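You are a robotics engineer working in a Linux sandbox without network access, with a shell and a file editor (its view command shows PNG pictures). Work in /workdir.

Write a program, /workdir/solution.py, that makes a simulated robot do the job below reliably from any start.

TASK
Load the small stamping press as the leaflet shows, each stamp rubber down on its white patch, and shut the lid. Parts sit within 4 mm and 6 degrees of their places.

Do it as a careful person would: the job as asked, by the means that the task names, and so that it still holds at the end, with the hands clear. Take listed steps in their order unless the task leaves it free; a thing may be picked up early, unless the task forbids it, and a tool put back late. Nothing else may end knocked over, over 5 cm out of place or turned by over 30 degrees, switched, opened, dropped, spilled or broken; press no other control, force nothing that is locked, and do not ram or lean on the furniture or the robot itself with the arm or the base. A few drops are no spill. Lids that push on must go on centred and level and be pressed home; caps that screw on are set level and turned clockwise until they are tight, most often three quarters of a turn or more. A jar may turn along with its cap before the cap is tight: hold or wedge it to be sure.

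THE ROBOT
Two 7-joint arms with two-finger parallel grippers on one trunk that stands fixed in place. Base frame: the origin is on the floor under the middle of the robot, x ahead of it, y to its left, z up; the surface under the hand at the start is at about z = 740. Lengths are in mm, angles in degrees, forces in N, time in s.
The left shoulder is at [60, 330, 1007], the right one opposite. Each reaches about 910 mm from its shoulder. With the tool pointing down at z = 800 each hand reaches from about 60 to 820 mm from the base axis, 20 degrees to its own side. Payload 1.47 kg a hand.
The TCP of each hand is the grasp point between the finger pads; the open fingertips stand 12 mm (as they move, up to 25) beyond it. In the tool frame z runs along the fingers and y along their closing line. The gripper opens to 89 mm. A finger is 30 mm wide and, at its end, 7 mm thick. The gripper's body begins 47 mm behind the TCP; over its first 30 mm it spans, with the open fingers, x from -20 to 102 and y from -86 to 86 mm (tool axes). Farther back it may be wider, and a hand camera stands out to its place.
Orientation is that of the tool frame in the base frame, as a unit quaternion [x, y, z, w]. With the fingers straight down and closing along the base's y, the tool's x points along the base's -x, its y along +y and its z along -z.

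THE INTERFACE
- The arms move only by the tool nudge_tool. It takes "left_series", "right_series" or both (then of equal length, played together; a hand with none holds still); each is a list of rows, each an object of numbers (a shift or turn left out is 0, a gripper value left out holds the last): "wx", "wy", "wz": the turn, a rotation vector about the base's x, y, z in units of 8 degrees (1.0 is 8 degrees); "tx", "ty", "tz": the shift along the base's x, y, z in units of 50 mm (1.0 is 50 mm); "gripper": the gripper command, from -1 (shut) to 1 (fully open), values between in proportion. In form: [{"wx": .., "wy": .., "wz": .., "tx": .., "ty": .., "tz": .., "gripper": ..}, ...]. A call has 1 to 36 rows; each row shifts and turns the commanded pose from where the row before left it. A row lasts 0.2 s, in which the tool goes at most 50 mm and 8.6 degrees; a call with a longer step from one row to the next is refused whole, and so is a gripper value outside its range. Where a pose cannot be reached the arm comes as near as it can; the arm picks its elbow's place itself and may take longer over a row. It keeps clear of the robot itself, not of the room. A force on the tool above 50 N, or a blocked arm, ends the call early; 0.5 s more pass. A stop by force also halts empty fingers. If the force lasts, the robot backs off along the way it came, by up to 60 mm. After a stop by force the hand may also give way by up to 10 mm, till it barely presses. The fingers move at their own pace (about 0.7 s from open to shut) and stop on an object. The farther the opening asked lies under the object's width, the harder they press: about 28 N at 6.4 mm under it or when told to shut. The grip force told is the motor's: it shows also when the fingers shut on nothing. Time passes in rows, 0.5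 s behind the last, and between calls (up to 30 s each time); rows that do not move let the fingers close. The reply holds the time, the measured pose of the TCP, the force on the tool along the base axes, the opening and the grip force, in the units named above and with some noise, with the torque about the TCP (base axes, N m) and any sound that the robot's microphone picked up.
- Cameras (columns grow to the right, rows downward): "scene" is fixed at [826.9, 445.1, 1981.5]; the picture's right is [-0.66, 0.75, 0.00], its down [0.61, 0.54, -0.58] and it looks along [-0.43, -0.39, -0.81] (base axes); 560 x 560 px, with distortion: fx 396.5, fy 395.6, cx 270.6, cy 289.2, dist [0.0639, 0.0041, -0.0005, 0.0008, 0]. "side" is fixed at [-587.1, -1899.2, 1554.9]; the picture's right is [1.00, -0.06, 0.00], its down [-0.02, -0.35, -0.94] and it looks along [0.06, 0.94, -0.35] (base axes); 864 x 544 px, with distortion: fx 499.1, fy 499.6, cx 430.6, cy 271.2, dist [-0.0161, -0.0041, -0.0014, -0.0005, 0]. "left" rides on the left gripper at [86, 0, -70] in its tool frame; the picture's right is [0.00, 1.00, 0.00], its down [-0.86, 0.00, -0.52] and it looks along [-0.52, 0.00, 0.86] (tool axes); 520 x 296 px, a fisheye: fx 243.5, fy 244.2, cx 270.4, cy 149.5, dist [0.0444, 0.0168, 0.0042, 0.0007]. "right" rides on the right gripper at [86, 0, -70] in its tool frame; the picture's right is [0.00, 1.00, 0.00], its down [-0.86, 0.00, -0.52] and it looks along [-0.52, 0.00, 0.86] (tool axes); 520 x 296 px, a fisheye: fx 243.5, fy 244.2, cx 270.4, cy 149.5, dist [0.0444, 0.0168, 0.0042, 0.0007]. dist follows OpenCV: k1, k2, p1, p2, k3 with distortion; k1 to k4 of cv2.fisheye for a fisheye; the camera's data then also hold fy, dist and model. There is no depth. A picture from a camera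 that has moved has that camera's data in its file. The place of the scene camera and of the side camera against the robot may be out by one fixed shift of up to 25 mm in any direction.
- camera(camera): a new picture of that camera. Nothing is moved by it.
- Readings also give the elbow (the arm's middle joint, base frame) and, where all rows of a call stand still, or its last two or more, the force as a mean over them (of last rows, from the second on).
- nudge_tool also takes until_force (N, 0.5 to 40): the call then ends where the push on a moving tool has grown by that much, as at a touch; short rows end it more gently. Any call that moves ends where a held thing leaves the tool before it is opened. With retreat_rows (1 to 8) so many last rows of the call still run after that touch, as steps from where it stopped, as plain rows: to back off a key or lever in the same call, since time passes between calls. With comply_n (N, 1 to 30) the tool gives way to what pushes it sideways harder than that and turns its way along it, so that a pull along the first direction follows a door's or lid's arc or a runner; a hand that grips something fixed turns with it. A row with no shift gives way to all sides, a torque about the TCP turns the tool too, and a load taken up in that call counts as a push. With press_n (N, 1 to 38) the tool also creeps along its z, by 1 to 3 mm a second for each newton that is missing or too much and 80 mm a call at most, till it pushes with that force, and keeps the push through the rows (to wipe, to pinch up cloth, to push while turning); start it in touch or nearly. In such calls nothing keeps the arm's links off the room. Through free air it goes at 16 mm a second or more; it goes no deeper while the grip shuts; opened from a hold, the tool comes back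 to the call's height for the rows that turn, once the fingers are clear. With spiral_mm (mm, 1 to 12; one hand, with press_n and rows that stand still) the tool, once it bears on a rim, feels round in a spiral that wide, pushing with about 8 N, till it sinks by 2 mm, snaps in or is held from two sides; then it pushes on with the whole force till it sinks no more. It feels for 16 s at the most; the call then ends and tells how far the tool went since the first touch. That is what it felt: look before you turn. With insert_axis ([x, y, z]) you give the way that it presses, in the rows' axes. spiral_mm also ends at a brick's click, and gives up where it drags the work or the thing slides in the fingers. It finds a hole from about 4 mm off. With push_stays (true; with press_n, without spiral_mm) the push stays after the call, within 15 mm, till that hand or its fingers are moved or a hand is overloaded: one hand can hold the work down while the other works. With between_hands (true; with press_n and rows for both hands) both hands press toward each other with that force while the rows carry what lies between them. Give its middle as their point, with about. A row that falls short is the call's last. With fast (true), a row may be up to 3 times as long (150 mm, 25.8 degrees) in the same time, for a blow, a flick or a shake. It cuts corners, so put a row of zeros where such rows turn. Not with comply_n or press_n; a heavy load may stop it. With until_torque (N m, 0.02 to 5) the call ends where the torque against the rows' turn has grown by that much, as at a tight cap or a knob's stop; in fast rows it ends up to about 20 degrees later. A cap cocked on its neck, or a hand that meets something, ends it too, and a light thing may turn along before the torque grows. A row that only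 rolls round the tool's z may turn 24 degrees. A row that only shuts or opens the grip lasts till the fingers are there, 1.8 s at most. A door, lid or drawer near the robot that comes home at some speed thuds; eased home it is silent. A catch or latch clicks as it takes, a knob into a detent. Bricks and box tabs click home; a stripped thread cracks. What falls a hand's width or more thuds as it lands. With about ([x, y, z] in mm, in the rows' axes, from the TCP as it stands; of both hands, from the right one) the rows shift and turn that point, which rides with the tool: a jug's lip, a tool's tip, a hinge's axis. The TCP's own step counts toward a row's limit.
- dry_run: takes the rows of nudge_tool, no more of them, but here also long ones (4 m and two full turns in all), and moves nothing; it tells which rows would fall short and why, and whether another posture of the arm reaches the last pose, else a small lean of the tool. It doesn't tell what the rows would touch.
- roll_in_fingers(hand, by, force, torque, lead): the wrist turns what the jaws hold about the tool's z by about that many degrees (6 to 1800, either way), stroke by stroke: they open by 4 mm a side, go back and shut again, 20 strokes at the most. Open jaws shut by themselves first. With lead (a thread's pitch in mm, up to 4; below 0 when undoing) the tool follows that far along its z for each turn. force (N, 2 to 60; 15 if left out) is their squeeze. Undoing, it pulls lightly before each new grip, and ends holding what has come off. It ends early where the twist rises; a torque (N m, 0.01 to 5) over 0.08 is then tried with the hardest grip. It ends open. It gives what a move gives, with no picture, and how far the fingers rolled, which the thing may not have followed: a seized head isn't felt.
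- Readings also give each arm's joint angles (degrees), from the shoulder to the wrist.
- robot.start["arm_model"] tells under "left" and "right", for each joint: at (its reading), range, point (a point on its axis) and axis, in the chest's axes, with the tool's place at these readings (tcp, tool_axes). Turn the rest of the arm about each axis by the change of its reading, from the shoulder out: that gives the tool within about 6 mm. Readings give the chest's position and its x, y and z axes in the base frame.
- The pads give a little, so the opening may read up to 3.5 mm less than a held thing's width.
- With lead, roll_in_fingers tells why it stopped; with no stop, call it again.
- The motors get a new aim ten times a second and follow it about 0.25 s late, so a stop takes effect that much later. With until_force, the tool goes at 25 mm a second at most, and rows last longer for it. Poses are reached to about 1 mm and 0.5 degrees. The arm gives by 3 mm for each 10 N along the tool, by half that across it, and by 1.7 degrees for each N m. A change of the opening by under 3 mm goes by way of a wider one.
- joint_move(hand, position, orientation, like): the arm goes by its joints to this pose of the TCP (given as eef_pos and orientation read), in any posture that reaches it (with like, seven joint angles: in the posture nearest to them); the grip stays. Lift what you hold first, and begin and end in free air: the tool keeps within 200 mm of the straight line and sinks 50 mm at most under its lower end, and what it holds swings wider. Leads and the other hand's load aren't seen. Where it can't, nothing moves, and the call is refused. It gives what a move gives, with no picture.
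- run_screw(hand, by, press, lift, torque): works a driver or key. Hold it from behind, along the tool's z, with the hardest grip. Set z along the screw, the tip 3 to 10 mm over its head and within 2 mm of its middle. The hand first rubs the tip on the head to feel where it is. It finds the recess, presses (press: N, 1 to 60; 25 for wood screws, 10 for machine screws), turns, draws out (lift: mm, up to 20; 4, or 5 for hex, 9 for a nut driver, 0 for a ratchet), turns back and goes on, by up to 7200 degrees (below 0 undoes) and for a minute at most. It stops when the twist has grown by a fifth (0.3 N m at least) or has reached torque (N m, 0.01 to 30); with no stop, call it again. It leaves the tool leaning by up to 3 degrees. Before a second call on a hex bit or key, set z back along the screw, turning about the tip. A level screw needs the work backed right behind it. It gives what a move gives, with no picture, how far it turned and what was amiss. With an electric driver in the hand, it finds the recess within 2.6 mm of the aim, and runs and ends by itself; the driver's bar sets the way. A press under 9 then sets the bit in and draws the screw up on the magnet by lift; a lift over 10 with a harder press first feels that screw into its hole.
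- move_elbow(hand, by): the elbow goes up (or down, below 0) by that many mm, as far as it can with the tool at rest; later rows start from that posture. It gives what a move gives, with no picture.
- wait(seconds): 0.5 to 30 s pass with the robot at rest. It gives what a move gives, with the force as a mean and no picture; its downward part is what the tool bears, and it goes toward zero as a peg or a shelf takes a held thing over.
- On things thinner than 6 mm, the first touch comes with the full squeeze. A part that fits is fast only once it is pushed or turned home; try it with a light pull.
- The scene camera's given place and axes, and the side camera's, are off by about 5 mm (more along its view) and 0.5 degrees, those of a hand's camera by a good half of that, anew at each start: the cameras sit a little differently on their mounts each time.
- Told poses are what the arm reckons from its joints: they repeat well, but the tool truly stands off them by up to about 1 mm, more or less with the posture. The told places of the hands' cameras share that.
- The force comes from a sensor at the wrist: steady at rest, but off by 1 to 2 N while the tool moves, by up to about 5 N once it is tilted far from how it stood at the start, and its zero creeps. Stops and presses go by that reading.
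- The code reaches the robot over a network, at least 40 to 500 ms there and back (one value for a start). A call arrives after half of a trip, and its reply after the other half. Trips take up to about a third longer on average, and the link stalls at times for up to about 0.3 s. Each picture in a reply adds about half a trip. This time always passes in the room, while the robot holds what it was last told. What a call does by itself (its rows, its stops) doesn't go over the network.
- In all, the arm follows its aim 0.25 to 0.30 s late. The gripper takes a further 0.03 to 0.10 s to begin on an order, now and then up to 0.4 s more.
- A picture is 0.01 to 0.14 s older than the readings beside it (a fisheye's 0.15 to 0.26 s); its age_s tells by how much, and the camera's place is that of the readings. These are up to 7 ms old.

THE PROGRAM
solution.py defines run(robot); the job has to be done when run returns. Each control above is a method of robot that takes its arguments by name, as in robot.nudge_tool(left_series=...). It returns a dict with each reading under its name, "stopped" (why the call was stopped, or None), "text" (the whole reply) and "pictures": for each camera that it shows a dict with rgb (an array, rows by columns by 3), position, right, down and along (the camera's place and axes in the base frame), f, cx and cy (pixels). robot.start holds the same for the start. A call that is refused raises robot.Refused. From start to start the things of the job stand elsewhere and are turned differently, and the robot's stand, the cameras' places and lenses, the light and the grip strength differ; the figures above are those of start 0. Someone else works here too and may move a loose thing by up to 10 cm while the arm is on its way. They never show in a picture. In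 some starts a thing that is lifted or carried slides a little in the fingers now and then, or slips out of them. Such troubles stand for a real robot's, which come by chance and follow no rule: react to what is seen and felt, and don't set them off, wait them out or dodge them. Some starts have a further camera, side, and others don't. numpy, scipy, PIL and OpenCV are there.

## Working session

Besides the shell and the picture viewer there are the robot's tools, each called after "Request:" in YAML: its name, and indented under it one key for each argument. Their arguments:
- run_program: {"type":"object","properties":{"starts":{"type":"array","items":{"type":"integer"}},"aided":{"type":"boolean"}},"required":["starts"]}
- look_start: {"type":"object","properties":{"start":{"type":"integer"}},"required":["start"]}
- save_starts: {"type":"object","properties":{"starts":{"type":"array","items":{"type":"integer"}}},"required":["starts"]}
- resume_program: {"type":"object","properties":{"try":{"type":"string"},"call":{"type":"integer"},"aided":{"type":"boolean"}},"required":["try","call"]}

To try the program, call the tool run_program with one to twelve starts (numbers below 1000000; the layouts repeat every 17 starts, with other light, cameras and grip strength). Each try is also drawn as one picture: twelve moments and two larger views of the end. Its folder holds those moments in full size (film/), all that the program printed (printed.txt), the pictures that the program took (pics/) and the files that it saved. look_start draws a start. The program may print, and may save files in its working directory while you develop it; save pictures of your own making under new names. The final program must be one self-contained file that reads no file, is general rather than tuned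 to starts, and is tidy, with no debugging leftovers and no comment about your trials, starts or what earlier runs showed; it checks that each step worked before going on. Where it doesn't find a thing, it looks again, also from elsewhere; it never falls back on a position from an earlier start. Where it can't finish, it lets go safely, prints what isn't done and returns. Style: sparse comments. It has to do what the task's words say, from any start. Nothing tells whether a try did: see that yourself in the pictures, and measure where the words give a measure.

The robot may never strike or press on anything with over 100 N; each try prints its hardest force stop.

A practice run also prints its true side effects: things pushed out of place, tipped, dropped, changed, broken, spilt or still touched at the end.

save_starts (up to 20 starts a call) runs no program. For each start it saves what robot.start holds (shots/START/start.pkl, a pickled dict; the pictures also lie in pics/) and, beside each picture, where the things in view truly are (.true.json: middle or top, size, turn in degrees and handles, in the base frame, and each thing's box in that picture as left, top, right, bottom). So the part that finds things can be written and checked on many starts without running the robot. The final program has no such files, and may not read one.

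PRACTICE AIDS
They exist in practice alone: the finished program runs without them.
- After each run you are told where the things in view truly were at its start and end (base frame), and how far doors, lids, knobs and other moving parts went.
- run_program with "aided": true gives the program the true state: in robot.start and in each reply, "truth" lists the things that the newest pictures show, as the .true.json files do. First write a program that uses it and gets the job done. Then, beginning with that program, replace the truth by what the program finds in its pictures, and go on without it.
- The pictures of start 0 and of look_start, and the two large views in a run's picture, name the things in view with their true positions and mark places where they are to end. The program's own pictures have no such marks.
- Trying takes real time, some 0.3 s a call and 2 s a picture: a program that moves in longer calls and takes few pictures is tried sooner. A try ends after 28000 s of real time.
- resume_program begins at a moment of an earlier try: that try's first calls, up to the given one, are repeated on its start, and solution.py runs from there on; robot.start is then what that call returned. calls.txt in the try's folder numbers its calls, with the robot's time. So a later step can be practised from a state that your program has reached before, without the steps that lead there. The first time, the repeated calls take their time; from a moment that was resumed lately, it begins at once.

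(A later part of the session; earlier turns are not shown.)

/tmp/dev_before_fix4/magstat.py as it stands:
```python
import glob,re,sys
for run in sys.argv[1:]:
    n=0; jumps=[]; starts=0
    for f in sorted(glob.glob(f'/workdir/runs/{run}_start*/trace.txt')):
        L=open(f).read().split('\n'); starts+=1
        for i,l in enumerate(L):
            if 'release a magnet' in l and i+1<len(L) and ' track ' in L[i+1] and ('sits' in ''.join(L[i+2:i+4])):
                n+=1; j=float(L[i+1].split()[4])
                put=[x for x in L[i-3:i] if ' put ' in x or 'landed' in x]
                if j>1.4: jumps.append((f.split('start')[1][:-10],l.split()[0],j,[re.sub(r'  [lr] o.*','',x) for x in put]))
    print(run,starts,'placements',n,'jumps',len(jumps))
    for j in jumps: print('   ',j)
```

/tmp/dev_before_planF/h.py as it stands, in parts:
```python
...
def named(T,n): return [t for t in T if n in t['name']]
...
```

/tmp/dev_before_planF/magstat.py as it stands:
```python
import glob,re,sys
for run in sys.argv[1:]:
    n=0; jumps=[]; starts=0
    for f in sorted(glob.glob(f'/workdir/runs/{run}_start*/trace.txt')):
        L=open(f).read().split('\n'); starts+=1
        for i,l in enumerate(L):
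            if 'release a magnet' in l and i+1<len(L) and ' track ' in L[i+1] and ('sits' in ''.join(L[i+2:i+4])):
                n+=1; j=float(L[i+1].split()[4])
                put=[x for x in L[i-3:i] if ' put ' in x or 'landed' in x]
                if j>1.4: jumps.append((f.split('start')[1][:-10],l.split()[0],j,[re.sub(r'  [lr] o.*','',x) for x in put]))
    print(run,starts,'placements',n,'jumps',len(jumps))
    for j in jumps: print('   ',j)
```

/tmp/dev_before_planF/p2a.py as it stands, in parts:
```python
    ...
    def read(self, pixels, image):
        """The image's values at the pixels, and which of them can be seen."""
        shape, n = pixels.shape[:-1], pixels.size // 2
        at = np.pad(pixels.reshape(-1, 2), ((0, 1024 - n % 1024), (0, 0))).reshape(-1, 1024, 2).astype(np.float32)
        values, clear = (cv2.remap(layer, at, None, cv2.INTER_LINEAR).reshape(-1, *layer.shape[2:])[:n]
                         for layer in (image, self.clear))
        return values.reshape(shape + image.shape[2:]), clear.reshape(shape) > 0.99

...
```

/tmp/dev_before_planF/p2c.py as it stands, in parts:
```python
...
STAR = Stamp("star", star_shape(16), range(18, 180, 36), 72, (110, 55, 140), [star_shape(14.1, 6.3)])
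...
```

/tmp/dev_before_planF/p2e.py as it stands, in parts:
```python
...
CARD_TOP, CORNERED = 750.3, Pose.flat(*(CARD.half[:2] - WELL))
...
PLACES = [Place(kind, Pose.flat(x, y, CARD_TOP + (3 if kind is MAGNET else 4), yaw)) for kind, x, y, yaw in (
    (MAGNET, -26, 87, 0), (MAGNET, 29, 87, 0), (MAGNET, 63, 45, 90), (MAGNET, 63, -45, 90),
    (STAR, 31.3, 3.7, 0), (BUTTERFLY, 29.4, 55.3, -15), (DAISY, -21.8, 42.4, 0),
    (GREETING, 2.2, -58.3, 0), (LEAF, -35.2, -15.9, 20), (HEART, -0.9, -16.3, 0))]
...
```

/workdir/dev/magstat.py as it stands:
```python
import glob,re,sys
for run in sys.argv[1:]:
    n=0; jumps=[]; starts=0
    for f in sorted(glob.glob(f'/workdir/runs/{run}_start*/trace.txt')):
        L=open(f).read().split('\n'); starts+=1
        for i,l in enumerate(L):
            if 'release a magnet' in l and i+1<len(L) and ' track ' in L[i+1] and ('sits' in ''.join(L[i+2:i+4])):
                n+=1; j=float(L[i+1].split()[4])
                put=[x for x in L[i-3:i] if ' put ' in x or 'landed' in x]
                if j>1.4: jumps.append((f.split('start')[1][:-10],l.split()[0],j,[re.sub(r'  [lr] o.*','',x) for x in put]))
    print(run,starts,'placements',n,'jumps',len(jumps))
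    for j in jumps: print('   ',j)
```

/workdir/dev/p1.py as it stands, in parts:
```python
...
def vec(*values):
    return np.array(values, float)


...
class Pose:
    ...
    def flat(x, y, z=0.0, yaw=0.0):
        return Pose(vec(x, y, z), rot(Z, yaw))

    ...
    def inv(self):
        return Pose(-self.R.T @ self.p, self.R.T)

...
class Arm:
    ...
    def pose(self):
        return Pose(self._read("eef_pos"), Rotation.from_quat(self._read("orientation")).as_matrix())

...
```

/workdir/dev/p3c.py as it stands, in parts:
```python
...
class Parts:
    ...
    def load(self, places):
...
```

```bash
cd /workdir && python3 dev/magstat.py 081; grep -v "refit\|down \|held\|release\|around" runs/081_start293/trace.txt | cut -c1-200 | sed -n 20,220p
```

```text
081 12 placements 55 jumps 1
    ('293', '1963', 2.6, ['1963 put [0.5 0.1 5.5] [ 0.2  0.5 -0.9]'])
138 track False 0.97 0.71 0.18  r o4.0
138 hover  r o4.0 |thick  hand[ 0.3  0.1 72.3] y83 t50
150 side 13.6  r o4.0 |thick  [ -6.8  -6.9 818. ] y-8 t50
152 pushed 0.13  r o4.0
152 pushed 0.13  r o4.0
152 pushed 0.13  r o4.0
156 floor 0.37  r o4.0 |thick  [ -7.3   0.3 802. ] y0 t50 |roof s [ 42.4  24.8 544. ] y110 t0
172 ladder 17.3  r o49.9 |thick  [ -1.9   0.2 765. ] y0 t15
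176 ladder  r o49.9 |thick  [  0.3  -0.1 746. ] y0 t0
184 track False 0.99 0.98 -0.11  r o88.8
194 feel [0. 0.] -0.74  r o0.0
218 pinch None  r o1.6
223 out  r o1.6 |magnet hand[ 0.4  0.3 71.5] y-82 t90
230 track False 1.0 1.2 -0.02  r o1.6
230 hover  r o1.6 |magnet hand[-0.4 -0.1 72.1] y83 t50
242 side 14.1  r o1.6 |magnet [ -5.8  -6.6 818. ] y-8 t50
245 pushed 0.03  r o1.6
245 pushed 0.03  r o1.6
245 pushed 0.03  r o1.6
248 floor 1.7  r o1.6 |magnet [ -6.3   0.7 805. ] y0 t49
265 ladder 20.7  r o49.9 |magnet [ -1.9   0.2 764. ] y0 t12 |thick  [ -0.6  -0.4 746. ] y0 t0
268 ladder  r o49.9 |magnet [  0.3  -0.1 749. ] y0 t0
276 track False 0.98 1.2 0.01  r o88.8
288 feel [0. 0.] -1.3  r o0.0
312 pinch None  r o1.2 |magnet hand[-147.9 -281.   108.3] y-13 t0
316 out  r o1.2 |lilac  hand[ 0.3 -0.6 52.6] y90 t90
323 track False 0.78 0.26 -0.07  r o1.2
323 hover  r o1.2 |lilac  hand[-0.2 -0.3 52.9] y80 t60 |press  [-306.8 -118.2  873. ] y112 t0
335 side 13.6  r o1.2 |lilac  [-25.3 -23.2 811. ] y-10 t60
338 pushed -0.12  r o1.2
338 pushed -0.12  r o1.2
338 pushed -0.12  r o1.2
340 floor 2.8  r o1.2 |lilac  [-25.8 -16.  799. ] y0 t60
359 ladder 20.9  r o49.9 |lilac  [-17.9 -14.2 759. ] y0 t9
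362 ladder  r o49.9 |lilac  [-17.9 -14.2 750. ] y0 t0
372 track False 0.99 0.34 0.05  r o88.8
372 see card [ 0.3  3.3 -0. ] 0.15 1.00  r o88.8
372 card [-17.7 -14.7  -0. ] 0.15  r o88.8
387 slide [-0.9 -9.4 -0. ] [-1.6 -2.1  4.7]  r o49.9 |lilac  [-17.9 -17.3 750. ] y0 t0
393 track False 0.98 0.31 -0.00  r o88.8
393 see card [ 0.3  0.  -0. ] 0.14 1.00  r o88.8
393 card [-17.7 -18.   -0. ] 0.14  r o88.8
393 known [('magne', 0.96, 491.0, 215.0), ('magne', 0.94, 521.0, 336.0), ('magne', 0.92, 817.0, 175.0), ('magne', 0.92, 596.0, 345.0), ('e sta', 0.88, 749.0, 135.0), ('e but', 0.9, 749.0, 200.0), ('e 
422 inspect a magnet [490.4 215.7 742.7] -36 [-0.  0.  1.] 1.0  l o88.8
449 track False 0.99 1.1 0.04  r o12.0
449 hover True  r o12.0 |teal m hand[ 1.9  0.5 24.3] y-0 t0
454 put [ 0.6 -0.1  4.3] [ 0.2  0.7 -0.4]  r o12.0 |teal m hand[ 1.3 -0.  24. ] y-0 t0
460 track False 0.99 0.29 0.01  r o17.2
460 sits a magnet 1.2 0.26 -0.00 -1.0  |teal m [-44.3  69.9 753. ] y-180 t0
470 inspect a magnet [521.  338.8 743. ] -15 [-0.  0.  1.] 1.0  l o88.8
492 track False 0.95 0.21 0.10  l o12.0
492 hover True  l o12.0 |teal m hand[-1.2  0.7 25.7] y-0 t0
499 put [ 0. -0.  4.] [ 0.   0.  -0.2]  l o12.0 |teal m hand[-1.  -0.2 24.7] y-0 t0
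505 track False 1.00 0.30 -0.01  l o17.2
505 sits a magnet 1.3 0.33 -0.00 -0.86  |teal m [ 11.1  69.8 753. ] y-180 t0
513 inspect a magnet [818.2 176.  744.4] -97 [-0. -0.  1.] 1.0  l o17.2
541 track False 0.98 0.62 -0.09  l o40.0
541 hover True  l o40.0 |teal m hand[-12.1  -0.5  24.1] y90 t0
550 put [0.4 0.6 3.9] [ 0.4  0.1 -0.2]  l o40.0 |teal m hand[-12.   -0.1  23.9] y90 t0
555 track False 0.97 0.11 -0.05  l o44.9
555 sits a magnet 0.40 0.13 -0.00 0.38  |teal m [-43.3  70.2 753. ] y-180 t0 |teal m [ 44.5  27.7 754. ] y90 t5 |teal m [ 12.   70.1 753. ] y-180 t0 |magnet [  1.3   0.3 749. ] y0 t0
562 tray [671.5 459.5 765. ] -179.9 0.88 
562 inspect a magnet [596.8 347.5 743.4] -79 [-0.  0.  1.] 1.0  l o44.9
584 track False 0.99 1.1 0.01  l o12.0
584 hover True  l o12.0 |teal m hand[-1.2 -0.4 24.3] y0 t0
592 put [ 0.6 -0.3  4.8] [ 0.3 -0.3  0. ]  l o12.0 |teal m hand[-0.  -0.2 24.5] y-0 t0
597 track False 1.00 0.68 -0.08  l o17.2
597 sits a magnet 1.5 0.42 -0.00 -0.72  |teal m [ 45.4 -62.4 753. ] y90 t0
603 track False 0.99 0.33 0.25  l o88.8
603 see card [ 0.2 -0.1  0. ] 0.04 1.00  l o88.8
603 sits a magnet 1.6 0.25 -0.00 -0.62 
603 sits a magnet 1.4 0.11 -0.00 -0.70 
603 sits a magnet 0.82 0.13 -0.00 0.80 
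612 track False 0.98 0.47 0.02  l o88.8
612 inspect a magnet [ 531.9 -106.   752.8] -110 [0. 0. 1.] 1.0  l o88.8
612 sits a magnet 0.55 0.51 -0.49 0.54 
612 sits a magnet 0.55 0.10 -0.00 0.53 
617 track False 0.98 0.39 0.00  l o88.8
617 see card [ 0.3 -0.1 -0. ] 0.06 1.00  l o88.8
617 card [-17.7 -18.1  -0. ] 0.06  r o17.2
625 inspect the star stamp [745.1 135.4 753.2] -90 [ 0. -0.  1.] 1.0  l o88.8
649 track False 0.92 0.32 -0.12  l o29.2
649 hover True  l o29.2 |star r hand[-5.9 -0.5 24.9] y73 t178
657 put [ 0.1  0.  -0.4] [ 0.1 -0.2 -0.1]  l o29.2 |star r hand[-5.1 -1.2 24.6] y73 t178
662 track False 0.92 0.17 0.02  l o34.0
662 sits the star stamp 0.58 0.18 0.00 0  |star r [ 13.3 -12.4 754. ] y-180 t180
672 inspect the butterfly stamp [745.2 198.9 753. ] -90 [0. 0. 1.] 1.0  l o34.0
695 track False 0.93 0.27 0.01  l o25.9
695 hover True  l o25.9 |butter hand[ 8.7  0.4 22.7] y-0 t180
703 put [-0.2 -0.1 -0.5] [-0.3  0.2  0.2]  l o25.9 |butter hand[ 8.7  0.4 23.1] y-0 t180 |star r hand[ -7.7 -47.9  23.2] y15 t180 |teal m hand[-27.7  -1.2  23.2] y-75 t5
708 track False 0.83 0.20 0.02  l o30.8
708 sits the butterfly stamp 0.16 0.51 0.00 0  |teal m [ 14.2  73.1 753. ] y-180 t0
717 inspect the daisy stamp [745.1 263.  752.8] -90 [0. 0. 1.] 0.99  l o30.8
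739 track False 0.71 1.6 -0.57  l o40.0
739 hover True  l o40.0 |daisy  hand[-6.8  0.6 23.4] y30 t180
747 put [-0.1  0.4 -0.9] [-0.2  0.   0.1]  l o40.0 |daisy  hand[-6.7  1.  23.8] y30 t180
752 track False 0.79 0.35 0.06  l o45.1
752 sits the daisy stamp 0.44 0.31 -0.00 0 
760 inspect the greeting stamp [678.2 149.5 753. ] -90 [ 0. -0.  1.] 0.93  l o45.1
782 track False 0.80 0.76 -0.21  l o18.0
782 hover True  l o18.0 |greeti hand[-1.5 -0.1 22.8] y0 t180
792 put [-0.4  0.2 -0.4] [-0.6  0.4  0.2]  l o18.0 |daisy  hand[ 23.5 100.4  22.8] y1 t180 |star r hand[-30.2  63.   23. ] y1 t180 |greeti hand[-1.7 -0.2 23.4] y-0 t180 |teal m hand[-56.8 103.   21.7]
797 track False 0.83 0.07 0.25  l o22.8
797 sits the greeting stamp 0.90 0.55 0.00 0 
804 inspect the leaf stamp [678.6 271.  752.9] -91 [ 0.1 -0.   1. ] 0.90  l o22.8
827 track False 0.75 0.76 0.03  l o19.6
827 hover True  l o19.6 |leaf r hand[ 7.7  0.3 22.6] y76 t179
835 put [-0.  -0.4 -0.7] [0.1 0.5 0.2]  l o19.6 |leaf r hand[ 7.5  0.7 23.1] y76 t180
840 track False 0.80 0.27 -0.04  l o24.4
840 sits the leaf stamp 0.84 0.52 0.00 0 
849 inspect the heart stamp [677.8 223.  752.8] -91 [ 0.1 -0.   1. ] 1.0  l o24.4
870 track False 0.86 0.24 -0.06  l o25.2
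870 hover True  l o25.2 |heart  hand[-0.5 -0.6 22.8] y1 t180
880 put [-0.4 -0.3 -0.8] [-0.2  0.4  0.3]  l o25.2 |heart  hand[-0.4  0.2 22.9] y1 t180
885 track False 0.87 0.18 0.04  l o30.0
885 sits the heart stamp 0.44 0.54 0.00 0 
890 track False 0.99 1.3 0.54  l o88.3
890 see card [ 1.3 -0.3  0. ] -0.51 0.83  l o88.3
890 sits a magnet 1.5 0.28 -0.00 -0.60 
890 sits a magnet 4.4 0.53 -0.00 -3.8 
901 track False 0.89 0.77 -0.12  r o17.2
901 inspect a magnet [ 544.5 -159.8  753.5] -20 [0. 0. 1.] 1.0  r o17.2
901 sits a magnet 4.8 0.61 0.22 -3.8 
901 sits a magnet 4.6 0.79 -0.49 4.8 
909 track False 0.79 1.0 -0.28  r o17.2
909 inspect a magnet [ 534.1 -106.6  754.7] -109 [0. 0. 1.] 1.0  r o17.2
909 sits a magnet 5.6 1.3 1.4 6.0 
909 sits a magnet 2.0 0.61 -0.00 2.1 
916 track False 0.93 0.23 -0.15  r o17.2
916 inspect a magnet [561.2 -21.9 753.2] -110 [ 0. -0.  1.] 1.0  r o17.2
916 sits a magnet 0.99 0.74 -0.10 0.84 
916 sits the star stamp 1.9 0.60 0.00 0 
916 sits the butterfly stamp 3.3 0.35 0.00 0 
924 track False 0.92 0.87 -0.04  r o17.2
924 inspect the butterfly stamp [ 558.7 -127.6  754.6] 145 [0. 0. 1.] 1.0  r o17.2
924 sits the butterfly stamp 3.1 0.69 0.27 0 
924 sits the daisy stamp 2.2 0.93 -0.00 0 
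924 sits the greeting stamp 1.5 0.48 0.00 0 
924 sits the leaf stamp 1.8 0.89 0.00 0 
924 sits the heart stamp 2.1 1.4 0.00 0 
935 track False 0.90 0.78 0.35  r o17.2
935 inspect a magnet [ 545.  -160.   752.8] -20 [ 0. -0.  1.] 1.0  r o17.2
941 track False 0.78 0.95 -0.40  r o49.2
953 hover True  r o40.0 |teal m hand[ 0.2  0.2 23.1] y-90 t1
958 put [0.2 0.1 3.9] [ 0.   0.2 -0.7]  r o40.0 |teal m hand[ 0.6  0.1 23.5] y-89 t0
963 track False 0.79 0.23 0.00  r o44.9
963 sits a magnet 1.9 0.40 0.00 -0.64  |teal m [ 13.   70.5 753. ] y179 t0
970 track False 0.80 0.45 0.09  r o44.9
970 inspect a magnet [ 534.6 -106.9  754.6] -109 [0. 0. 1.] 1.0  r o44.9
976 track False 0.87 1.6 0.04  r o48.8
990 hover True  r o40.0 |teal m hand[ 8.7 -0.1 21.7] y-89 t6
997 put [ 0.5 -0.4  4. ] [ 0.   0.3 -0.5]  r o40.0 |teal m hand[ 8.9 -0.5 21.6] y-89 t5
1002 track False 0.87 0.12 0.03  r o44.9
1002 sits a magnet 1.7 1.1 0.00 0.24  |teal m [ 48.9  27.2 754. ] y89 t6
1010 track False 0.85 0.89 0.10  r o44.9
1010 inspect a magnet [560.9 -22.8 752.1] -110 [0. 0. 1.] 1.0  r o44.9
1015 track False 0.91 0.52 -0.19  r o20.8
1027 hover True  r o12.0 |teal m hand[ 0.  -0.2 25.3] y1 t0
1034 put [ 0.6 -0.6  3.1] [-0.2  0.1 -0.3]  r o12.0 |teal m hand[ 0.7 -0.4 25.8] y1 t1
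1040 track False 0.91 0.16 0.01  r o17.2
1040 sits a magnet 1.3 0.62 0.00 0.24  |leaf r [-51.6 -32.8 754. ] y-160 t180 |teal m [ 47.6 -62.7 753. ] y89 t1
1048 track False 0.83 0.89 -0.00  r o17.2
1048 inspect the butterfly stamp [ 559.  -128.4  755.4] 145 [ 0. -0.  1.] 1.0  r o17.2
1053 track False 0.83 0.98 -0.03  r o33.1
1068 hover True  r o25.9 |butter hand[11.2 -0.  24.9] y1 t180
1078 put [ 0.5  0.2 -0.6] [ 0.1  0.2 -0.6]  r o25.9 |butter hand[10.6 -0.2 25.2] y1 t180
1083 track False 0.82 1.1 -0.03  r o30.8
1083 sits the butterfly stamp 1.7 0.48 0.00 0 
1088 track False 0.97 3.0 0.37  r o88.8
1088 see card [3.4 1.5 0. ] -0.92 0.85  r o88.8
1088 sits a magnet 3.8 0.88 -0.00 1.2 
1097 track False 0.84 2.0 -0.39  r o88.8
1097 inspect a magnet [ 598.4 -177.3  753.6] -20 [ 0. -0.  1.] 1.0  r o88.8
1097 sits a magnet 6.0 1.0 0.28 2.7 
1097 sits the star stamp 3.5 1.2 0.00 0 
1107 track False 0.87 0.74 0.04  r o88.8
1107 inspect the star stamp [573.2 -78.7 755.6] 160 [0. 0. 1.] 0.95  r o88.8
1107 sits the star stamp 4.5 1.1 1.3 0 
1107 sits the daisy stamp 5.2 1.3 -0.00 0 
1114 track False 0.91 0.65 -0.01  r o88.8
1114 inspect the daisy stamp [ 609.  -133.6  754.7] 160 [ 0. -0.  1.] 0.99  r o88.8
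1114 sits the daisy stamp 5.2 1.3 0.43 0 
1114 sits the greeting stamp 4.0 0.70 0.00 0 
1121 track False 0.76 0.39 0.34  r o88.8
1121 inspect the greeting stamp None  r o88.8
1128 track False 0.81 0.60 -0.06  r o88.8
1128 inspect the greeting stamp None  r o88.8
1138 track False 0.87 1.2 0.06  r o88.8
1138 inspect the greeting stamp [621.6 -29.8 753.9] 159 [ 0.  -0.1  1. ] 0.84  r o88.8
1138 sits the greeting stamp 4.8 0.53 -0.40 0 
1138 sits the leaf stamp 5.5 1.8 0.00 0 
1147 track False 0.66 1.0 0.05  r o88.8
1147 inspect the leaf stamp [641.7 -83.4 755.5] 180 [ 0. -0.  1.] 0.97  r o88.8
1147 sits the leaf stamp 5.8 0.77 1.2 0 
1147 sits the heart stamp 6.3 0.80 0.00 0 
1156 track False 0.53 1.2 1.2  r o88.8
1156 inspect the heart stamp [610.1 -72.1 754.6] 160 [0. 0. 1.] 0.98  r o88.8
1156 sits the heart stamp 5.7 0.82 0.34 0 
1156 sits a magnet 4.7 2.2 0.00 1.2 
1167 track False 0.52 0.47 -0.70  r o88.8
1167 inspect a magnet [ 545.9 -157.9  751.9] -21 [0. 0. 1.] 0.95  r o88.8
```

```bash
cd /workdir && cat dev/drift.py; python3 dev/drift.py runs/081_start293 | cut -c1-220 | head -70
```

```text
exec(open('/workdir/dev/h.py').read())
d=sys.argv[1]
D=pickle.load(open(d+'/log.pkl','rb'))['log']
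last=None
for e in D:
    if not e['card']: continue
    T={}
    for t in e['truth'] or []: 'size' in t and T.setdefault((t['name'],tuple(t['centre'])),t)
    T=list(T.values()); pr=named(T,'stamping press')
    if not pr: continue
    P=Pose.flat(*pr[0]['centre'][:2],0,Pose(*e['press']).yaw)@Pose.flat(-3.5,0)
    s=f"P{pr[0]['centre'][:2]} {pr[0]['yaw']}"
    key=[tuple(pr[0]['centre'])]
    for n in ('foam','grid','lilac','teal'):
        for t in sorted(named(T,n),key=lambda t:tuple((P.inv@vec(*t['centre']))[:2].round(-1))):
            q=P.inv@vec(*t['centre'])
            if abs(q[0])<80 and abs(q[1])<100 and q[2]<756: s+=f" {n[:2]}({q[0]:.1f},{q[1]:.1f})"; key.append(tuple(t['centre']))
    if key!=last: print(f"{e['t']:.0f} {e['tag'][:6]:6} y{P.yaw:.1f}",s)
    last=key
393 look_o y160.0 P[579.0, -95.0] 160.0 fo(-0.6,-0.4) gr(-0.6,-0.4) li(-17.9,-17.3)
460 fill   y160.1 P[579.0, -95.0] 160.0 fo(-0.6,-0.4) gr(-0.6,-0.4) li(-17.9,-17.3) te(-44.2,69.9)
505 fill   y160.2 P[579.0, -95.0] 160.0 fo(-0.6,-0.4) gr(-0.6,-0.4) li(-17.9,-17.3) te(-44.1,70.0) te(11.3,69.8)
555 fill   y160.1 P[579.0, -95.0] 160.0 fo(-0.6,-0.4) gr(1.3,0.3) li(-17.9,-17.3) te(-43.3,70.3) te(12.1,70.1) te(44.5,27.6)
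597 fill   y160.0 P[579.0, -95.0] 160.0 fo(-0.6,-0.4) gr(1.3,0.3) li(-17.9,-17.3) te(-43.3,70.2) te(12.1,70.1) te(44.5,27.7) te(45.3,-62.5)
708 fill   y160.1 P[579.0, -95.0] 160.0 fo(-0.6,-0.4) gr(1.3,0.3) li(-17.9,-17.3) te(-43.2,70.3) te(14.3,73.0) te(45.2,-62.5) te(45.8,27.0)
797 fill   y159.4 P[579.0, -95.0] 160.0 fo(-0.6,-0.5) gr(1.3,0.2) li(-17.7,-17.6) te(-44.0,69.8) te(13.4,73.2) te(41.8,26.1) te(46.0,-62.0)
963 fill   y159.6 P[579.0, -95.0] 160.0 fo(-0.6,-0.5) gr(0.3,-0.1) li(-17.7,-17.5) te(-43.9,69.9) te(12.4,70.6) te(41.8,26.0) te(45.9,-62.1)
1002 fill   y159.7 P[579.0, -95.0] 160.0 fo(-0.6,-0.4) gr(0.9,1.2) li(-17.8,-17.5) te(-43.7,70.0) te(12.6,70.5) te(45.7,-62.2) te(48.8,27.4)
1040 fill   y159.6 P[579.0, -95.0] 160.0 fo(-0.6,-0.5) gr(0.9,1.2) li(-17.7,-17.5) te(-43.2,71.2) te(12.5,70.5) te(48.0,-62.4) te(48.8,27.5)
1083 fill   y159.6 P[579.0, -95.0] 160.0 fo(-0.6,-0.5) gr(0.9,1.2) li(-17.2,-16.2) te(-43.2,71.2) te(12.5,70.5) te(48.0,-62.4) te(48.8,27.5)
1233 fill   y160.1 P[579.0, -95.0] 160.0 fo(-0.6,-0.4) gr(0.9,1.2) li(-17.3,-16.0) te(-43.6,71.2) te(13.0,70.5) te(47.5,-62.7) te(49.0,27.1)
1278 fill   y159.9 P[579.0, -95.0] 160.0 fo(-0.6,-0.4) gr(1.3,0.3) li(-16.9,-17.1) te(-41.6,70.8) te(12.8,70.5) te(47.7,-62.6) te(48.9,27.3)
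1322 fill   y160.0 P[579.0, -95.0] 160.0 fo(-0.6,-0.4) gr(1.3,0.3) li(-16.9,-17.0) te(-41.5,70.9) te(13.9,70.8) te(47.6,-62.7) te(48.9,27.2)
1372 fill   y159.9 P[579.0, -95.0] 160.0 fo(-0.6,-0.4) gr(0.9,1.2) li(-16.9,-17.0) te(-41.9,71.8) te(13.4,71.8) te(47.7,-62.6) te(48.6,28.2)
1420 fill   y159.9 P[579.0, -95.0] 160.0 fo(-0.6,-0.4) gr(0.9,1.2) li(-16.9,-17.0) te(-41.9,71.8) te(13.5,71.8) te(47.3,-61.7) te(48.6,28.2)
1464 fill   y159.9 P[579.0, -95.0] 160.0 fo(-0.6,-0.4) gr(0.9,1.2) li(-17.8,-17.4) te(-42.0,71.7) te(13.7,70.9) te(47.4,-61.6) te(48.5,28.2)
1516 fill   y159.9 P[579.0, -95.0] 160.0 fo(-0.6,-0.4) gr(0.9,1.2) li(-17.8,-17.4) te(-42.0,71.7) te(13.7,70.9) te(47.4,-61.6) te(47.6,27.9)
1562 close_ y159.8 P[579.0, -95.0] 160.0 fo(-0.6,-0.4) gr(0.3,-0.1) li(-17.8,-17.4) te(-42.3,69.5) te(13.0,72.7) te(47.2,-63.9) te(46.3,28.5)
1599 fill   y159.9 P[579.0, -95.0] 160.0 fo(-0.6,-0.4) gr(0.3,-0.1) li(-17.8,-17.4) te(-42.5,70.5) te(13.1,72.7) te(47.1,-63.9) te(47.6,27.9)
1646 fill   y159.9 P[579.0, -95.0] 160.0 fo(-0.6,-0.4) gr(0.3,-0.1) li(-17.8,-17.4) te(-42.5,70.5) te(13.1,72.7) te(47.7,-62.6) te(48.6,28.2)
1689 fill   y159.9 P[579.0, -95.0] 160.0 fo(-0.6,-0.4) gr(0.3,-0.1) li(-17.8,-17.4) te(-42.5,70.5) te(13.1,72.7) te(47.7,-62.7) te(48.0,26.9)
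1738 fill   y160.0 P[579.0, -95.0] 160.0 fo(-0.6,-0.4) gr(0.9,1.2) li(-16.9,-17.0) te(-42.4,70.6) te(12.9,73.6) te(47.6,-62.7) te(47.7,27.8)
1785 fill   y159.9 P[579.0, -95.0] 160.0 fo(-0.6,-0.4) gr(0.9,1.2) li(-16.9,-17.1) te(-41.6,70.8) te(12.7,73.7) te(47.8,-62.6) te(48.9,27.3)
1832 fill   y159.9 P[579.0, -95.0] 160.0 fo(-0.6,-0.4) gr(0.9,1.2) li(-16.9,-17.1) te(-41.6,70.8) te(13.6,74.0) te(47.8,-62.6) te(47.9,27.0)
1875 fill   y159.9 P[579.0, -95.0] 160.0 fo(-0.6,-0.4) gr(0.9,1.2) li(-16.9,-17.0) te(-41.6,70.8) te(13.7,74.0) te(47.7,-62.6) te(48.5,28.2)
1921 fill   y159.9 P[579.0, -94.0] 160.0 fo(-0.0,0.8) gr(0.3,-0.1) li(-16.9,-17.0) te(-42.2,69.5) te(13.1,72.7) te(48.1,-63.6) te(48.2,29.1)
1969 fill   y160.0 P[579.0, -94.0] 160.0 fo(-0.0,0.9) gr(0.9,1.2) li(-17.2,-16.1) te(-42.4,70.5) te(12.8,73.7) te(47.6,-62.7) te(47.6,27.8)
2013 fill   y160.0 P[579.0, -94.0] 160.0 fo(-0.0,0.9) gr(0.9,1.2) li(-17.9,-17.4) te(-41.8,71.8) te(13.8,74.0) te(47.3,-61.8) te(47.7,27.8)
```

```bash
cd /workdir && grep -h "sits a magnet" runs/081_start*/trace.txt | grep "|" | cut -c1-170 | head -70
```

```text
407 sits a magnet 1.9 0.25 0.00 -1.0  |teal m [-45.1  70.7 753. ] y0 t0
447 sits a magnet 2.2 0.28 0.00 -1.2  |teal m [ 10.   70.8 753. ] y0 t0
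491 sits a magnet 2.2 0.26 0.00 -1.4  |teal m [ 46.5  26.5 753. ] y90 t0
542 sits a magnet 2.2 0.23 0.00 -1.5  |teal m [ 46.3 -63.5 753. ] y-90 t0
461 sits a magnet 2.1 0.87 -0.00 -0.72  |teal m [-46.   70.6 753. ] y-180 t1
526 sits a magnet 2.6 0.57 -0.00 -0.87  |teal m [  9.3  70.4 753. ] y-180 t0
637 sits a magnet 3.1 0.38 -0.00 -1.5  |teal m [ 45.5  27.9 753. ] y-90 t0
696 sits a magnet 2.2 0.11 0.00 -1.9  |teal m [ 46.2 -62.2 753. ] y-90 t0
475 sits a magnet 1.4 0.17 -0.00 -1.3  |teal m [-42.7  70.2 753. ] y0 t0
520 sits a magnet 2.4 0.27 0.00 -2.0  |teal m [ 11.1  70.8 753. ] y-180 t0
561 sits a magnet 1.4 0.58 0.00 -1.1  |teal m [ 46.8  27.  753. ] y90 t0
600 sits a magnet 1.3 0.19 0.00 -0.96  |teal m [ 46.3 -62.9 753. ] y-90 t0
470 sits a magnet 1.7 0.25 -0.00 -1.0  |teal m [-44.1  69.8 753. ] y1 t0
514 sits a magnet 2.5 0.61 -0.00 -1.2  |teal m [  9.1  70.2 753. ] y1 t0
647 sits a magnet 1.4 0.61 0.00 -1.2  |teal m [ 46.   28.4 753. ] y91 t0
1179 sits a magnet 1.8 0.54 -0.00 -1.5  |teal m [ 46.2 -62.2 753. ] y90 t0
436 sits a magnet 2.2 0.49 -0.00 -1.2  |teal m [-45.6  70.  753. ] y-180 t0
484 sits a magnet 2.1 0.09 -0.00 -2.0  |teal m [ 12.1  71.1 753. ] y0 t0
530 sits a magnet 2.0 0.12 -0.00 -1.6  |teal m [ 46.3  26.  753. ] y90 t0
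572 sits a magnet 0.40 0.42 -0.00 0.42  |teal m [ 44.2 -63.2 753. ] y-90 t0
496 sits a magnet 1.8 0.51 0.00 -1.1  |teal m [-44.7  70.2 753. ] y-179 t0
545 sits a magnet 2.1 0.58 0.00 -1.5  |teal m [ 12.3  71.2 753. ] y0 t0
595 sits a magnet 1.7 0.27 0.00 -1.1  |teal m [ 47.   27.8 753. ] y-90 t0
636 sits a magnet 2.4 0.33 0.00 -0.42  |teal m [ 45.6 -62.3 753. ] y-90 t0
463 sits a magnet 1.5 0.12 -0.00 -0.88  |teal m [-44.3  69.6 753. ] y0 t0
503 sits a magnet 2.1 0.12 -0.00 -1.3  |teal m [  9.7  69.6 753. ] y-180 t0
547 sits a magnet 1.6 0.07 -0.00 -1.3  |teal m [ 45.4  27.9 753. ] y90 t0
640 sits a magnet 1.2 0.29 -0.00 -0.77  |teal m [ 45.6 -62.4 753. ] y-90 t0
460 sits a magnet 1.2 0.26 -0.00 -1.0  |teal m [-44.3  69.9 753. ] y-180 t0
505 sits a magnet 1.3 0.33 -0.00 -0.86  |teal m [ 11.1  69.8 753. ] y-180 t0
555 sits a magnet 0.40 0.13 -0.00 0.38  |teal m [-43.3  70.2 753. ] y-180 t0 |teal m [ 44.5  27.7 754. ] y90 t5 |teal m [ 12.   70.1 753. ] y-180 t0 |magnet [  1.3   0.3 
597 sits a magnet 1.5 0.42 -0.00 -0.72  |teal m [ 45.4 -62.4 753. ] y90 t0
963 sits a magnet 1.9 0.40 0.00 -0.64  |teal m [ 13.   70.5 753. ] y179 t0
1002 sits a magnet 1.7 1.1 0.00 0.24  |teal m [ 48.9  27.2 754. ] y89 t6
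1040 sits a magnet 1.3 0.62 0.00 0.24  |leaf r [-51.6 -32.8 754. ] y-160 t180 |teal m [ 47.6 -62.7 753. ] y89 t1
1233 sits a magnet 4.5 0.76 0.00 0.35  |teal m [-43.7  71.2 753. ] y179 t1
1278 sits a magnet 3.3 0.52 0.00 0.37  |teal m [-41.5  70.9 753. ] y-180 t0
1322 sits a magnet 2.8 1.0 0.00 -0.28  |teal m [ 13.9  70.8 753. ] y-180 t0
1372 sits a magnet 3.3 0.64 0.00 -1.3  |teal m [ 13.6  71.8 753. ] y179 t0
1516 sits a magnet 3.3 0.60 0.00 3.3  |teal m [ 47.7  27.8 754. ] y89 t4
1599 sits a magnet 2.3 0.64 0.00 2.1  |teal m [ 47.7  27.8 753. ] y89 t0
1646 sits a magnet 3.1 0.80 0.00 1.4  |teal m [ 48.6  28.1 753. ] y89 t1
1689 sits a magnet 3.0 0.64 0.00 1.4  |teal m [ 48.   26.8 753. ] y90 t1
1785 sits a magnet 3.4 0.81 0.00 0.71  |teal m [ 48.9  27.2 753. ] y89 t1
406 sits a magnet 2.6 0.12 0.00 -1.6  |teal m [-46.5  70.  753. ] y-180 t0
452 sits a magnet 1.4 0.93 0.00 -1.1  |teal m [-44.5  70.  753. ] y-179 t1
562 sits a magnet 1.5 0.35 0.00 -0.72  |teal m [  9.5  69.  753. ] y-179 t1
637 sits a magnet 1.2 0.50 -0.00 -0.70  |teal m [ 44.5  25.  753. ] y-89 t0
768 sits a magnet 0.71 0.49 -0.00 -0.57  |teal m [ 45.5 -63.  753. ] y91 t0
438 sits a magnet 2.1 0.33 0.00 -1.8  |teal m [-45.1  70.7 753. ] y0 t0
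486 sits a magnet 2.6 0.12 0.00 -1.9  |teal m [ 12.   70.7 753. ] y-180 t0
532 sits a magnet 2.3 0.80 0.00 -0.74  |teal m [ 46.5  27.5 753. ] y90 t0
591 sits a magnet 3.5 0.25 0.00 -1.1  |teal m [ 46.3 -64.5 753. ] y-90 t0
659 sits a magnet 1.7 0.64 0.00 -0.40  |teal m [ 45.3 -62.5 753. ] y-90 t0
415 sits a magnet 2.4 0.05 -0.00 -2.1  |teal m [-43.1  70.6 753. ] y-180 t1
457 sits a magnet 2.4 0.49 -0.00 -1.9  |teal m [ 11.6  70.1 753. ] y0 t0
494 sits a magnet 2.7 0.27 -0.00 -0.96  |teal m [ 10.6  70.  753. ] y0 t0
532 sits a magnet 1.8 0.15 -0.00 -1.5  |teal m [ 46.6  28.1 753. ] y-89 t0
724 sits a magnet 1.5 0.20 -0.00 -1.3  |teal m [ 46.9 -63.  753. ] y-89 t0
430 sits a magnet 1.6 0.21 -0.00 -1.4  |teal m [-44.4  69.5 753. ] y1 t0
475 sits a magnet 1.5 0.42 -0.00 -0.59  |teal m [ 10.2  69.2 753. ] y1 t0
638 sits a magnet 0.87 0.37 -0.00 -0.77  |teal m [ 44.3  27.8 753. ] y91 t0
682 sits a magnet 1.6 0.79 -0.00 -1.2  |teal m [ 45.7 -62.6 753. ] y-89 t0
```

```bash
cd /workdir && cat > dev/drift2.py <<'E'
exec(open('/workdir/dev/h.py').read())
d=sys.argv[1]; t0,t1=map(float,sys.argv[2:4])
D=pickle.load(open(d+'/log.pkl','rb'))['log']
last={}
for e in D:
    if not e['card'] or not t0<=e['t']<=t1: continue
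    T={}
    for t in e['truth'] or []: 'size' in t and T.setdefault((t['name'],tuple(t['centre'])),t)
    T=list(T.values()); pr=named(T,'stamping press')
    if not pr: continue
    P=Pose.flat(*pr[0]['centre'][:2],0,pr[0]['yaw'])@Pose.flat(-3.5,0)
    b=P.inv@Pose(*e['press'])
    s=f"bel({b.p[0]:.1f},{b.p[1]:.1f},y{b.yaw:.1f})"
    for pl in PLACES[4:]+[None]:
        n=pl.kind.name.split()[1] if pl else 'lilac'
        for t in named(T,n):
            g=CORNERED@pl.pose@Pose.flat(0,1.53*(pl.kind is STAR)) if pl else CORNERED
            q=P.inv@vec(*t['centre'])-g.p
            if abs(q[0])<20 and abs(q[1])<20 and last.get(n)!=tuple(t['centre']): s+=f" {n[:2]}({q[0]:.1f},{q[1]:.1f},t{t['tilt']})"; last[n]=tuple(t['centre'])
    print(f"{e['t']:.0f} {e['side'][0]} {e['tag'][:6]:6}",s)
E
python3 dev/drift2.py runs/081_start293 600 1240
```

```text
603 l look_o bel(-0.8,-0.1,y-0.0) li(0.1,0.7,t0)
608 l close_ bel(-1.1,-0.0,y0.2)
612 l close_ bel(-1.1,-0.0,y0.2)
617 l look_o bel(-0.7,-0.2,y0.2)
622 l close_ bel(-0.8,0.1,y0.2)
625 l close_ bel(-0.8,0.1,y0.2)
633 l pick   bel(-0.8,0.1,y0.2)
649 l shift  bel(-0.8,0.1,y0.2) st(0.7,-1.5,t178)
662 l fill   bel(-0.9,0.5,y0.1) st(0.0,0.4,t180)
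669 l close_ bel(-0.8,0.3,y0.1)
672 l close_ bel(-0.8,0.3,y0.1)
678 l pick   bel(-0.8,0.3,y0.1)
695 l shift  bel(-0.8,0.3,y0.1) bu(0.9,-0.0,t180)
708 l fill   bel(-1.0,0.2,y0.1) st(1.3,-0.2,t180) bu(-0.4,0.6,t180)
714 l close_ bel(-0.9,0.3,y0.2)
717 l close_ bel(-0.9,0.3,y0.2)
722 l pick   bel(-0.9,0.3,y0.2)
739 l shift  bel(-0.9,0.3,y0.2) da(0.2,0.4,t180)
752 l fill   bel(0.7,0.4,y-0.4) da(2.1,1.0,t180)
757 l close_ bel(0.4,0.5,y-0.3)
760 l close_ bel(0.4,0.5,y-0.3)
766 l pick   bel(0.4,0.5,y-0.3)
782 l shift  bel(0.4,0.5,y-0.3) gr(1.5,-0.4,t180)
797 l fill   bel(-0.1,-0.1,y-0.6) st(1.7,-1.2,t180) da(1.5,-0.2,t180) gr(1.5,-0.4,t180)
801 l close_ bel(-0.1,-0.1,y-0.3)
804 l close_ bel(-0.1,-0.1,y-0.3)
811 l pick   bel(-0.1,-0.1,y-0.3)
827 l shift  bel(-0.1,-0.1,y-0.3) le(1.0,-0.2,t179)
840 l fill   bel(0.6,0.3,y-0.3) le(1.9,0.1,t180)
846 l close_ bel(0.3,0.2,y-0.3)
849 l close_ bel(0.3,0.2,y-0.3)
854 l pick   bel(0.3,0.2,y-0.3)
870 l shift  bel(0.3,0.2,y-0.3) he(-0.1,-0.5,t180)
885 l fill   bel(0.1,0.1,y-0.4) he(0.5,0.8,t180)
890 l look_o bel(0.1,-0.1,y-0.3)
898 r close_ bel(-1.2,0.0,y0.2)
901 r close_ bel(-1.2,0.0,y0.2)
906 r close_ bel(-0.4,0.2,y0.1)
909 r close_ bel(-0.4,0.2,y0.1)
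913 r close_ bel(0.5,0.6,y-0.2)
916 r close_ bel(0.5,0.6,y-0.2)
921 r close_ bel(0.3,0.6,y-0.3)
924 r close_ bel(0.3,0.6,y-0.3)
932 r close_ bel(1.1,0.3,y-0.4)
935 r close_ bel(1.1,0.3,y-0.4)
941 r pick   bel(0.3,0.3,y-0.0)
963 r fill   bel(0.6,1.2,y-0.4) st(1.3,-0.2,t180) gr(1.1,0.5,t180) le(1.0,-0.2,t180)
967 r close_ bel(0.4,1.2,y-0.4)
970 r close_ bel(0.4,1.2,y-0.4)
976 r pick   bel(0.4,1.6,y-0.3)
1002 r fill   bel(1.9,1.1,y-0.3) da(1.2,0.7,t180) le(1.9,0.1,t180)
1007 r close_ bel(1.9,1.2,y-0.3)
1010 r close_ bel(1.9,1.2,y-0.3)
1015 r pick   bel(1.1,1.6,y-0.2)
1040 r fill   bel(1.5,1.3,y-0.4) le(1.6,1.1,t180)
1044 r close_ bel(1.4,1.2,y-0.4)
1048 r close_ bel(1.4,1.2,y-0.4)
1053 r pick   bel(2.1,0.6,y-0.4)
1083 r fill   bel(1.4,1.4,y-0.4) st(1.9,1.1,t180) bu(4.0,0.0,t180) da(2.1,1.0,t180) gr(0.8,1.5,t180) he(1.1,2.1,t180) li(0.7,1.9,t0)
1088 r look_o bel(2.2,2.1,y-0.4)
1094 r close_ bel(-0.5,0.8,y-0.0)
1097 r close_ bel(-0.5,0.8,y-0.0)
1104 r close_ bel(1.4,1.7,y-0.4)
1107 r close_ bel(1.4,1.7,y-0.4)
1110 r close_ bel(2.1,1.8,y-0.4)
1114 r close_ bel(2.1,1.8,y-0.4)
1117 r close_ bel(2.5,1.3,y-0.4)
1121 r close_ bel(2.5,1.3,y-0.4)
1125 r close_ bel(2.4,1.7,y-0.1)
1128 r close_ bel(2.4,1.7,y-0.1)
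1135 r close_ bel(1.9,1.3,y-0.1)
1138 r close_ bel(1.9,1.3,y-0.1)
1144 r close_ bel(2.8,2.2,y-0.1)
1147 r close_ bel(2.8,2.2,y-0.1)
1152 r close_ bel(3.8,2.2,y-0.0)
1156 r close_ bel(3.8,2.2,y-0.0)
1163 r close_ bel(3.0,1.4,y1.2)
1167 r close_ bel(3.0,1.4,y1.2)
1172 r close_ bel(2.7,1.0,y0.5)
1176 r close_ bel(2.7,1.0,y0.5)
1180 r close_ bel(1.6,0.5,y-0.2)
1184 r close_ bel(1.6,0.5,y-0.2)
1190 r close_ bel(-1.8,2.4,y0.4)
1193 r close_ bel(-1.8,2.4,y0.4)
1200 r close_ bel(-2.1,2.3,y0.6)
1204 r close_ bel(-2.1,2.3,y0.6)
1209 r pick   bel(-0.5,0.3,y0.0)
1233 r fill   bel(-0.5,-0.4,y0.1) gr(1.1,0.5,t180)
1237 r close_ bel(-0.4,-0.2,y-0.0)
```

```bash
cd /workdir && cat > dev/finstat.py <<'E'
import glob,re,sys
for run in sys.argv[1:]:
    for f in sorted(glob.glob(f'/workdir/runs/{run}_start*/trace.txt')):
        L=open(f).read().split('\n')
        i=next((i for i,l in enumerate(L) if 'sits the heart' in l),None)
        if i is None: print(f[14:-10],'no heart'); continue
        j=next((k for k in range(i,len(L)) if 'see card' in L[k]),None)
        if j is None: print(f[14:-10],'no check'); continue
        R=L[j:]
        s=[]
        for l in R:
            if ' put ' in l: break
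            m=re.match(r'\d+ sits (?:a |the )(\w+)(?: stamp)? (\S+) (\S+) (\S+) (\S+)',l)
            if m: s.append(f"{m[1][:2]}{float(m[2]):.1f}"+(f"({float(m[5]):.1f})" if m[1]=='magnet' else ''))
        print(f[14:-10],'replaced',sum(' put ' in l for l in R),re.sub(r'  [lr] o.*','',L[j]).split('card')[1],' '.join(s))
E
python3 dev/finstat.py 081 071 070 069 | cut -c1-200
```

```text
081_start278 replaced 0  [-0.2  0.8  0. ] 0.07 0.98 ma1.8(-0.5) ma2.4(-1.2) ma1.5(-1.1) ma1.7(-1.4) st1.2 bu0.6 da0.7 gr0.7 le1.6 he0.6
081_start281 replaced 0  [-0.1  1.2  0. ] 0.32 0.90 ma2.2(-0.9) ma2.2(-0.7) ma1.8(-1.5) ma2.1(-1.6) st1.3 bu2.0 da2.5 da2.1 gr1.3 le1.2 he0.7
081_start284 replaced 0  [ 0.4 -0.  -0. ] -0.14 0.93 ma1.4(-0.8) ma1.8(-1.5) ma0.6(-0.1) ma0.6(0.0) st0.4 bu1.1 da0.9 gr0.6 le0.3 he0.7
081_start286 replaced 0  [0.4 0.4 0. ] 0.17 0.92 ma0.6(-0.1) ma1.5(-0.2) ma1.1(-0.4) ma1.4(-0.6) st1.4 bu0.7 da0.6 gr1.3 le0.4 he0.6
081_start290 replaced 0  [ 0.3 -0.3 -0. ] -0.06 0.95 ma1.7(-0.4) ma1.8(-1.5) ma1.2(-0.5) ma0.6(0.6) st1.6 bu0.4 da1.2 gr0.9 le0.6 he0.6
081_start291 replaced 0  [0.7 0.1 0. ] 0.12 0.93 ma1.1(0.1) ma1.3(-0.7) ma1.1(-0.5) ma1.1(-0.1) st0.7 bu0.8 da1.0 gr1.4 le1.0 he0.6
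081_start292 replaced 0  [0.  0.3 0. ] 0.32 0.92 ma0.6(0.1) ma2.0(-0.6) ma0.8(0.2) ma1.0(0.5) st1.4 bu1.3 da1.1 gr1.4 le0.3 he0.4
081_start293 replaced 21  [ 1.3 -0.3  0. ] -0.51 0.83 ma1.5(-0.6) ma4.4(-3.8) ma4.8(-3.8) ma4.6(4.8) ma5.6(6.0) ma2.0(2.1) ma1.0(0.8) st1.9 bu3.3 bu3.1 da2.2 gr1.5 le1.8 he2.1
081_start294 replaced 0  [-0.2  0.4  0. ] 0.34 0.92 ma1.6(-1.2) ma1.5(-0.6) ma2.1(-0.6) ma1.0(-0.6) st0.7 bu1.4 da0.5 gr0.8 le0.5 he1.2
081_start295 replaced 0  [ 0.3  0.4 -0. ] 0.09 0.98 ma1.6(-1.2) ma1.8(-0.9) ma2.1(-1.8) ma0.6(0.1) st0.7 bu0.8 da1.8 gr0.9 le0.5 he0.4
081_start296 replaced 0  [ 0.1 -0.   0. ] 0.13 0.92 ma1.5(-1.1) ma0.7(-0.4) ma1.2(-0.7) ma1.0(-0.7) st0.5 bu0.3 da0.3 gr0.4 le0.4 he1.3
081_start297 replaced 0  [0.4 0.2 0. ] 0.25 0.95 ma1.0(-0.8) ma0.5(0.3) ma0.6(-0.1) ma1.2(-0.5) st0.7 bu1.4 da1.4 gr0.7 le1.6 he0.6
071_start249 no check
071_start252 no check
071_start259 no check
071_start260 no check
071_start261 no check
071_start262 no check
071_start263 no check
071_start264 no check
071_start265 no check
071_start266 no check
071_start267 no check
071_start268 no check
070_start247 no check
070_start248 no check
070_start249 no heart
070_start250 no check
070_start251 no check
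070_start252 no heart
070_start253 no check
070_start254 no check
070_start255 no heart
070_start256 no check
070_start257 no check
070_start258 no check
069_start240 no check
069_start242 no check
069_start244 no check
069_start246 no check
```

```bash
cd /workdir && sed -n '/^672/,/^717/p' runs/081_start293/trace.txt | cut -c1-260; grep -h "release the butter" runs/081_start*/trace.txt | cut -c1-100; grep -h "put.*butter hand" runs/081_start*/trace.txt | cut -c1-140
```

```text
672 inspect the butterfly stamp [745.2 198.9 753. ] -90 [0. 0. 1.] 1.0  l o34.0
678 refit the butterfly stamp 1.0 0.63 -0.12  l o34.8
686 down -1.6 26 35 1.0  l o34.8
688 held  l o25.9 |butter hand[ 7.9 -0.7 23. ] y-1 t180
695 track False 0.93 0.27 0.01  l o25.9
695 hover True  l o25.9 |butter hand[ 8.7  0.4 22.7] y-0 t180
703 put [-0.2 -0.1 -0.5] [-0.3  0.2  0.2]  l o25.9 |butter hand[ 8.7  0.4 23.1] y-0 t180 |star r hand[ -7.7 -47.9  23.2] y15 t180 |teal m hand[-27.7  -1.2  23.2] y-75 t5
703 release the butterfly stamp 0  l o25.9
708 track False 0.83 0.20 0.02  l o30.8
708 refit the butterfly stamp 0.99 0.14 -0.46  l o30.8
708 sits the butterfly stamp 0.16 0.51 0.00 0  |teal m [ 14.2  73.1 753. ] y-180 t0
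717 inspect the daisy stamp [745.1 263.  752.8] -90 [0. 0. 1.] 0.99  l o30.8
643 release the butterfly stamp 1  l o25.9
817 release the butterfly stamp 2  l o26.0
689 release the butterfly stamp 3  l o25.9
1290 release the butterfly stamp 0  l o26.0
665 release the butterfly stamp 0  l o26.1
967 release the butterfly stamp 4  l o25.9
727 release the butterfly stamp 4  l o26.1
703 release the butterfly stamp 0  l o25.9
1078 release the butterfly stamp 0  r o25.9
856 release the butterfly stamp 0  l o25.9
899 release the butterfly stamp 3  r o25.9
794 release the butterfly stamp 3  l o26.0
806 release the butterfly stamp 4  l o26.0
783 release the butterfly stamp 4  l o26.1
643 put [-0.  -0.1 -0.4] [ 0.1 -0.4 -0.1]  l o25.9 |butter hand[ 6.  -0.4 25.5] y0 t179
817 put [-0.7  0.4 -0.7] [ 0.  -0.2  0.4]  l o26.0 |butter hand[-7.6 -0.1 24.8] y-0 t179
689 put [ 0.1  0.6 -1.5] [-0.9  0.   1.3]  l o25.9 |butter hand[-6.  -1.3 24.4] y1 t180
1290 put [-0.1 -0.6 -1.2] [-0.5  0.1 -0.1]  l o26.0 |butter hand[-6.2 -0.5 23.6] y-0 t179
665 put [-0.1 -0.1  3.7] [ 0.3  0.5 -0.1]  l o26.1 |butter hand[-7.  -0.4 28.4] y0 t177
967 put [-0.6 -0.1 -1. ] [0.2 0.4 0.7]  l o25.9 |butter hand[ 5.5  0.2 25. ] y-1 t180
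727 put [-0.2  0.  -1.6] [-0.1  0.1 -0.6]  l o26.1 |butter hand[-6.8 -0.  24.1] y-0 t180
703 put [-0.2 -0.1 -0.5] [-0.3  0.2  0.2]  l o25.9 |butter hand[ 8.7  0.4 23.1] y-0 t180 |star r hand[ -7.7 -47.9  23.2] y15 t180 |teal m ha
1078 put [ 0.5  0.2 -0.6] [ 0.1  0.2 -0.6]  r o25.9 |butter hand[10.6 -0.2 25.2] y1 t180
856 put [ 0.4 -0.4 -1.6] [-0.2 -0.5 -0.4]  l o25.9 |butter hand[-1.6 -0.5 21.7] y0 t180
899 put [-0.3 -0.2 -0.8] [-0.3 -0.6  0.5]  r o25.9 |butter hand[-6.8 -0.  24.9] y0 t180
983 put [ 0.3  0.4 -0.8] [ 0.   0.1 -0.3]  l o18.0 |butter hand[-28.3 112.7  23.6] y-14 t180 |greeti hand[-1.5 -0.3 23. ] y0 t179
794 put [-0.  -0.4 -1. ] [ 0.1 -0.2  0.5]  l o26.0 |butter hand[ 6.6 -0.1 23.7] y-0 t179
806 put [-0.1 -0.3 -0.5] [-0.2  0.1  0.2]  l o26.0 |butter hand[-6.3 -0.1 25.3] y0 t179
783 put [ 0.6 -0.1 -0.8] [-0.3  0.7  0.2]  l o26.1 |butter hand[-6.4 -0.  24. ] y0 t179
```

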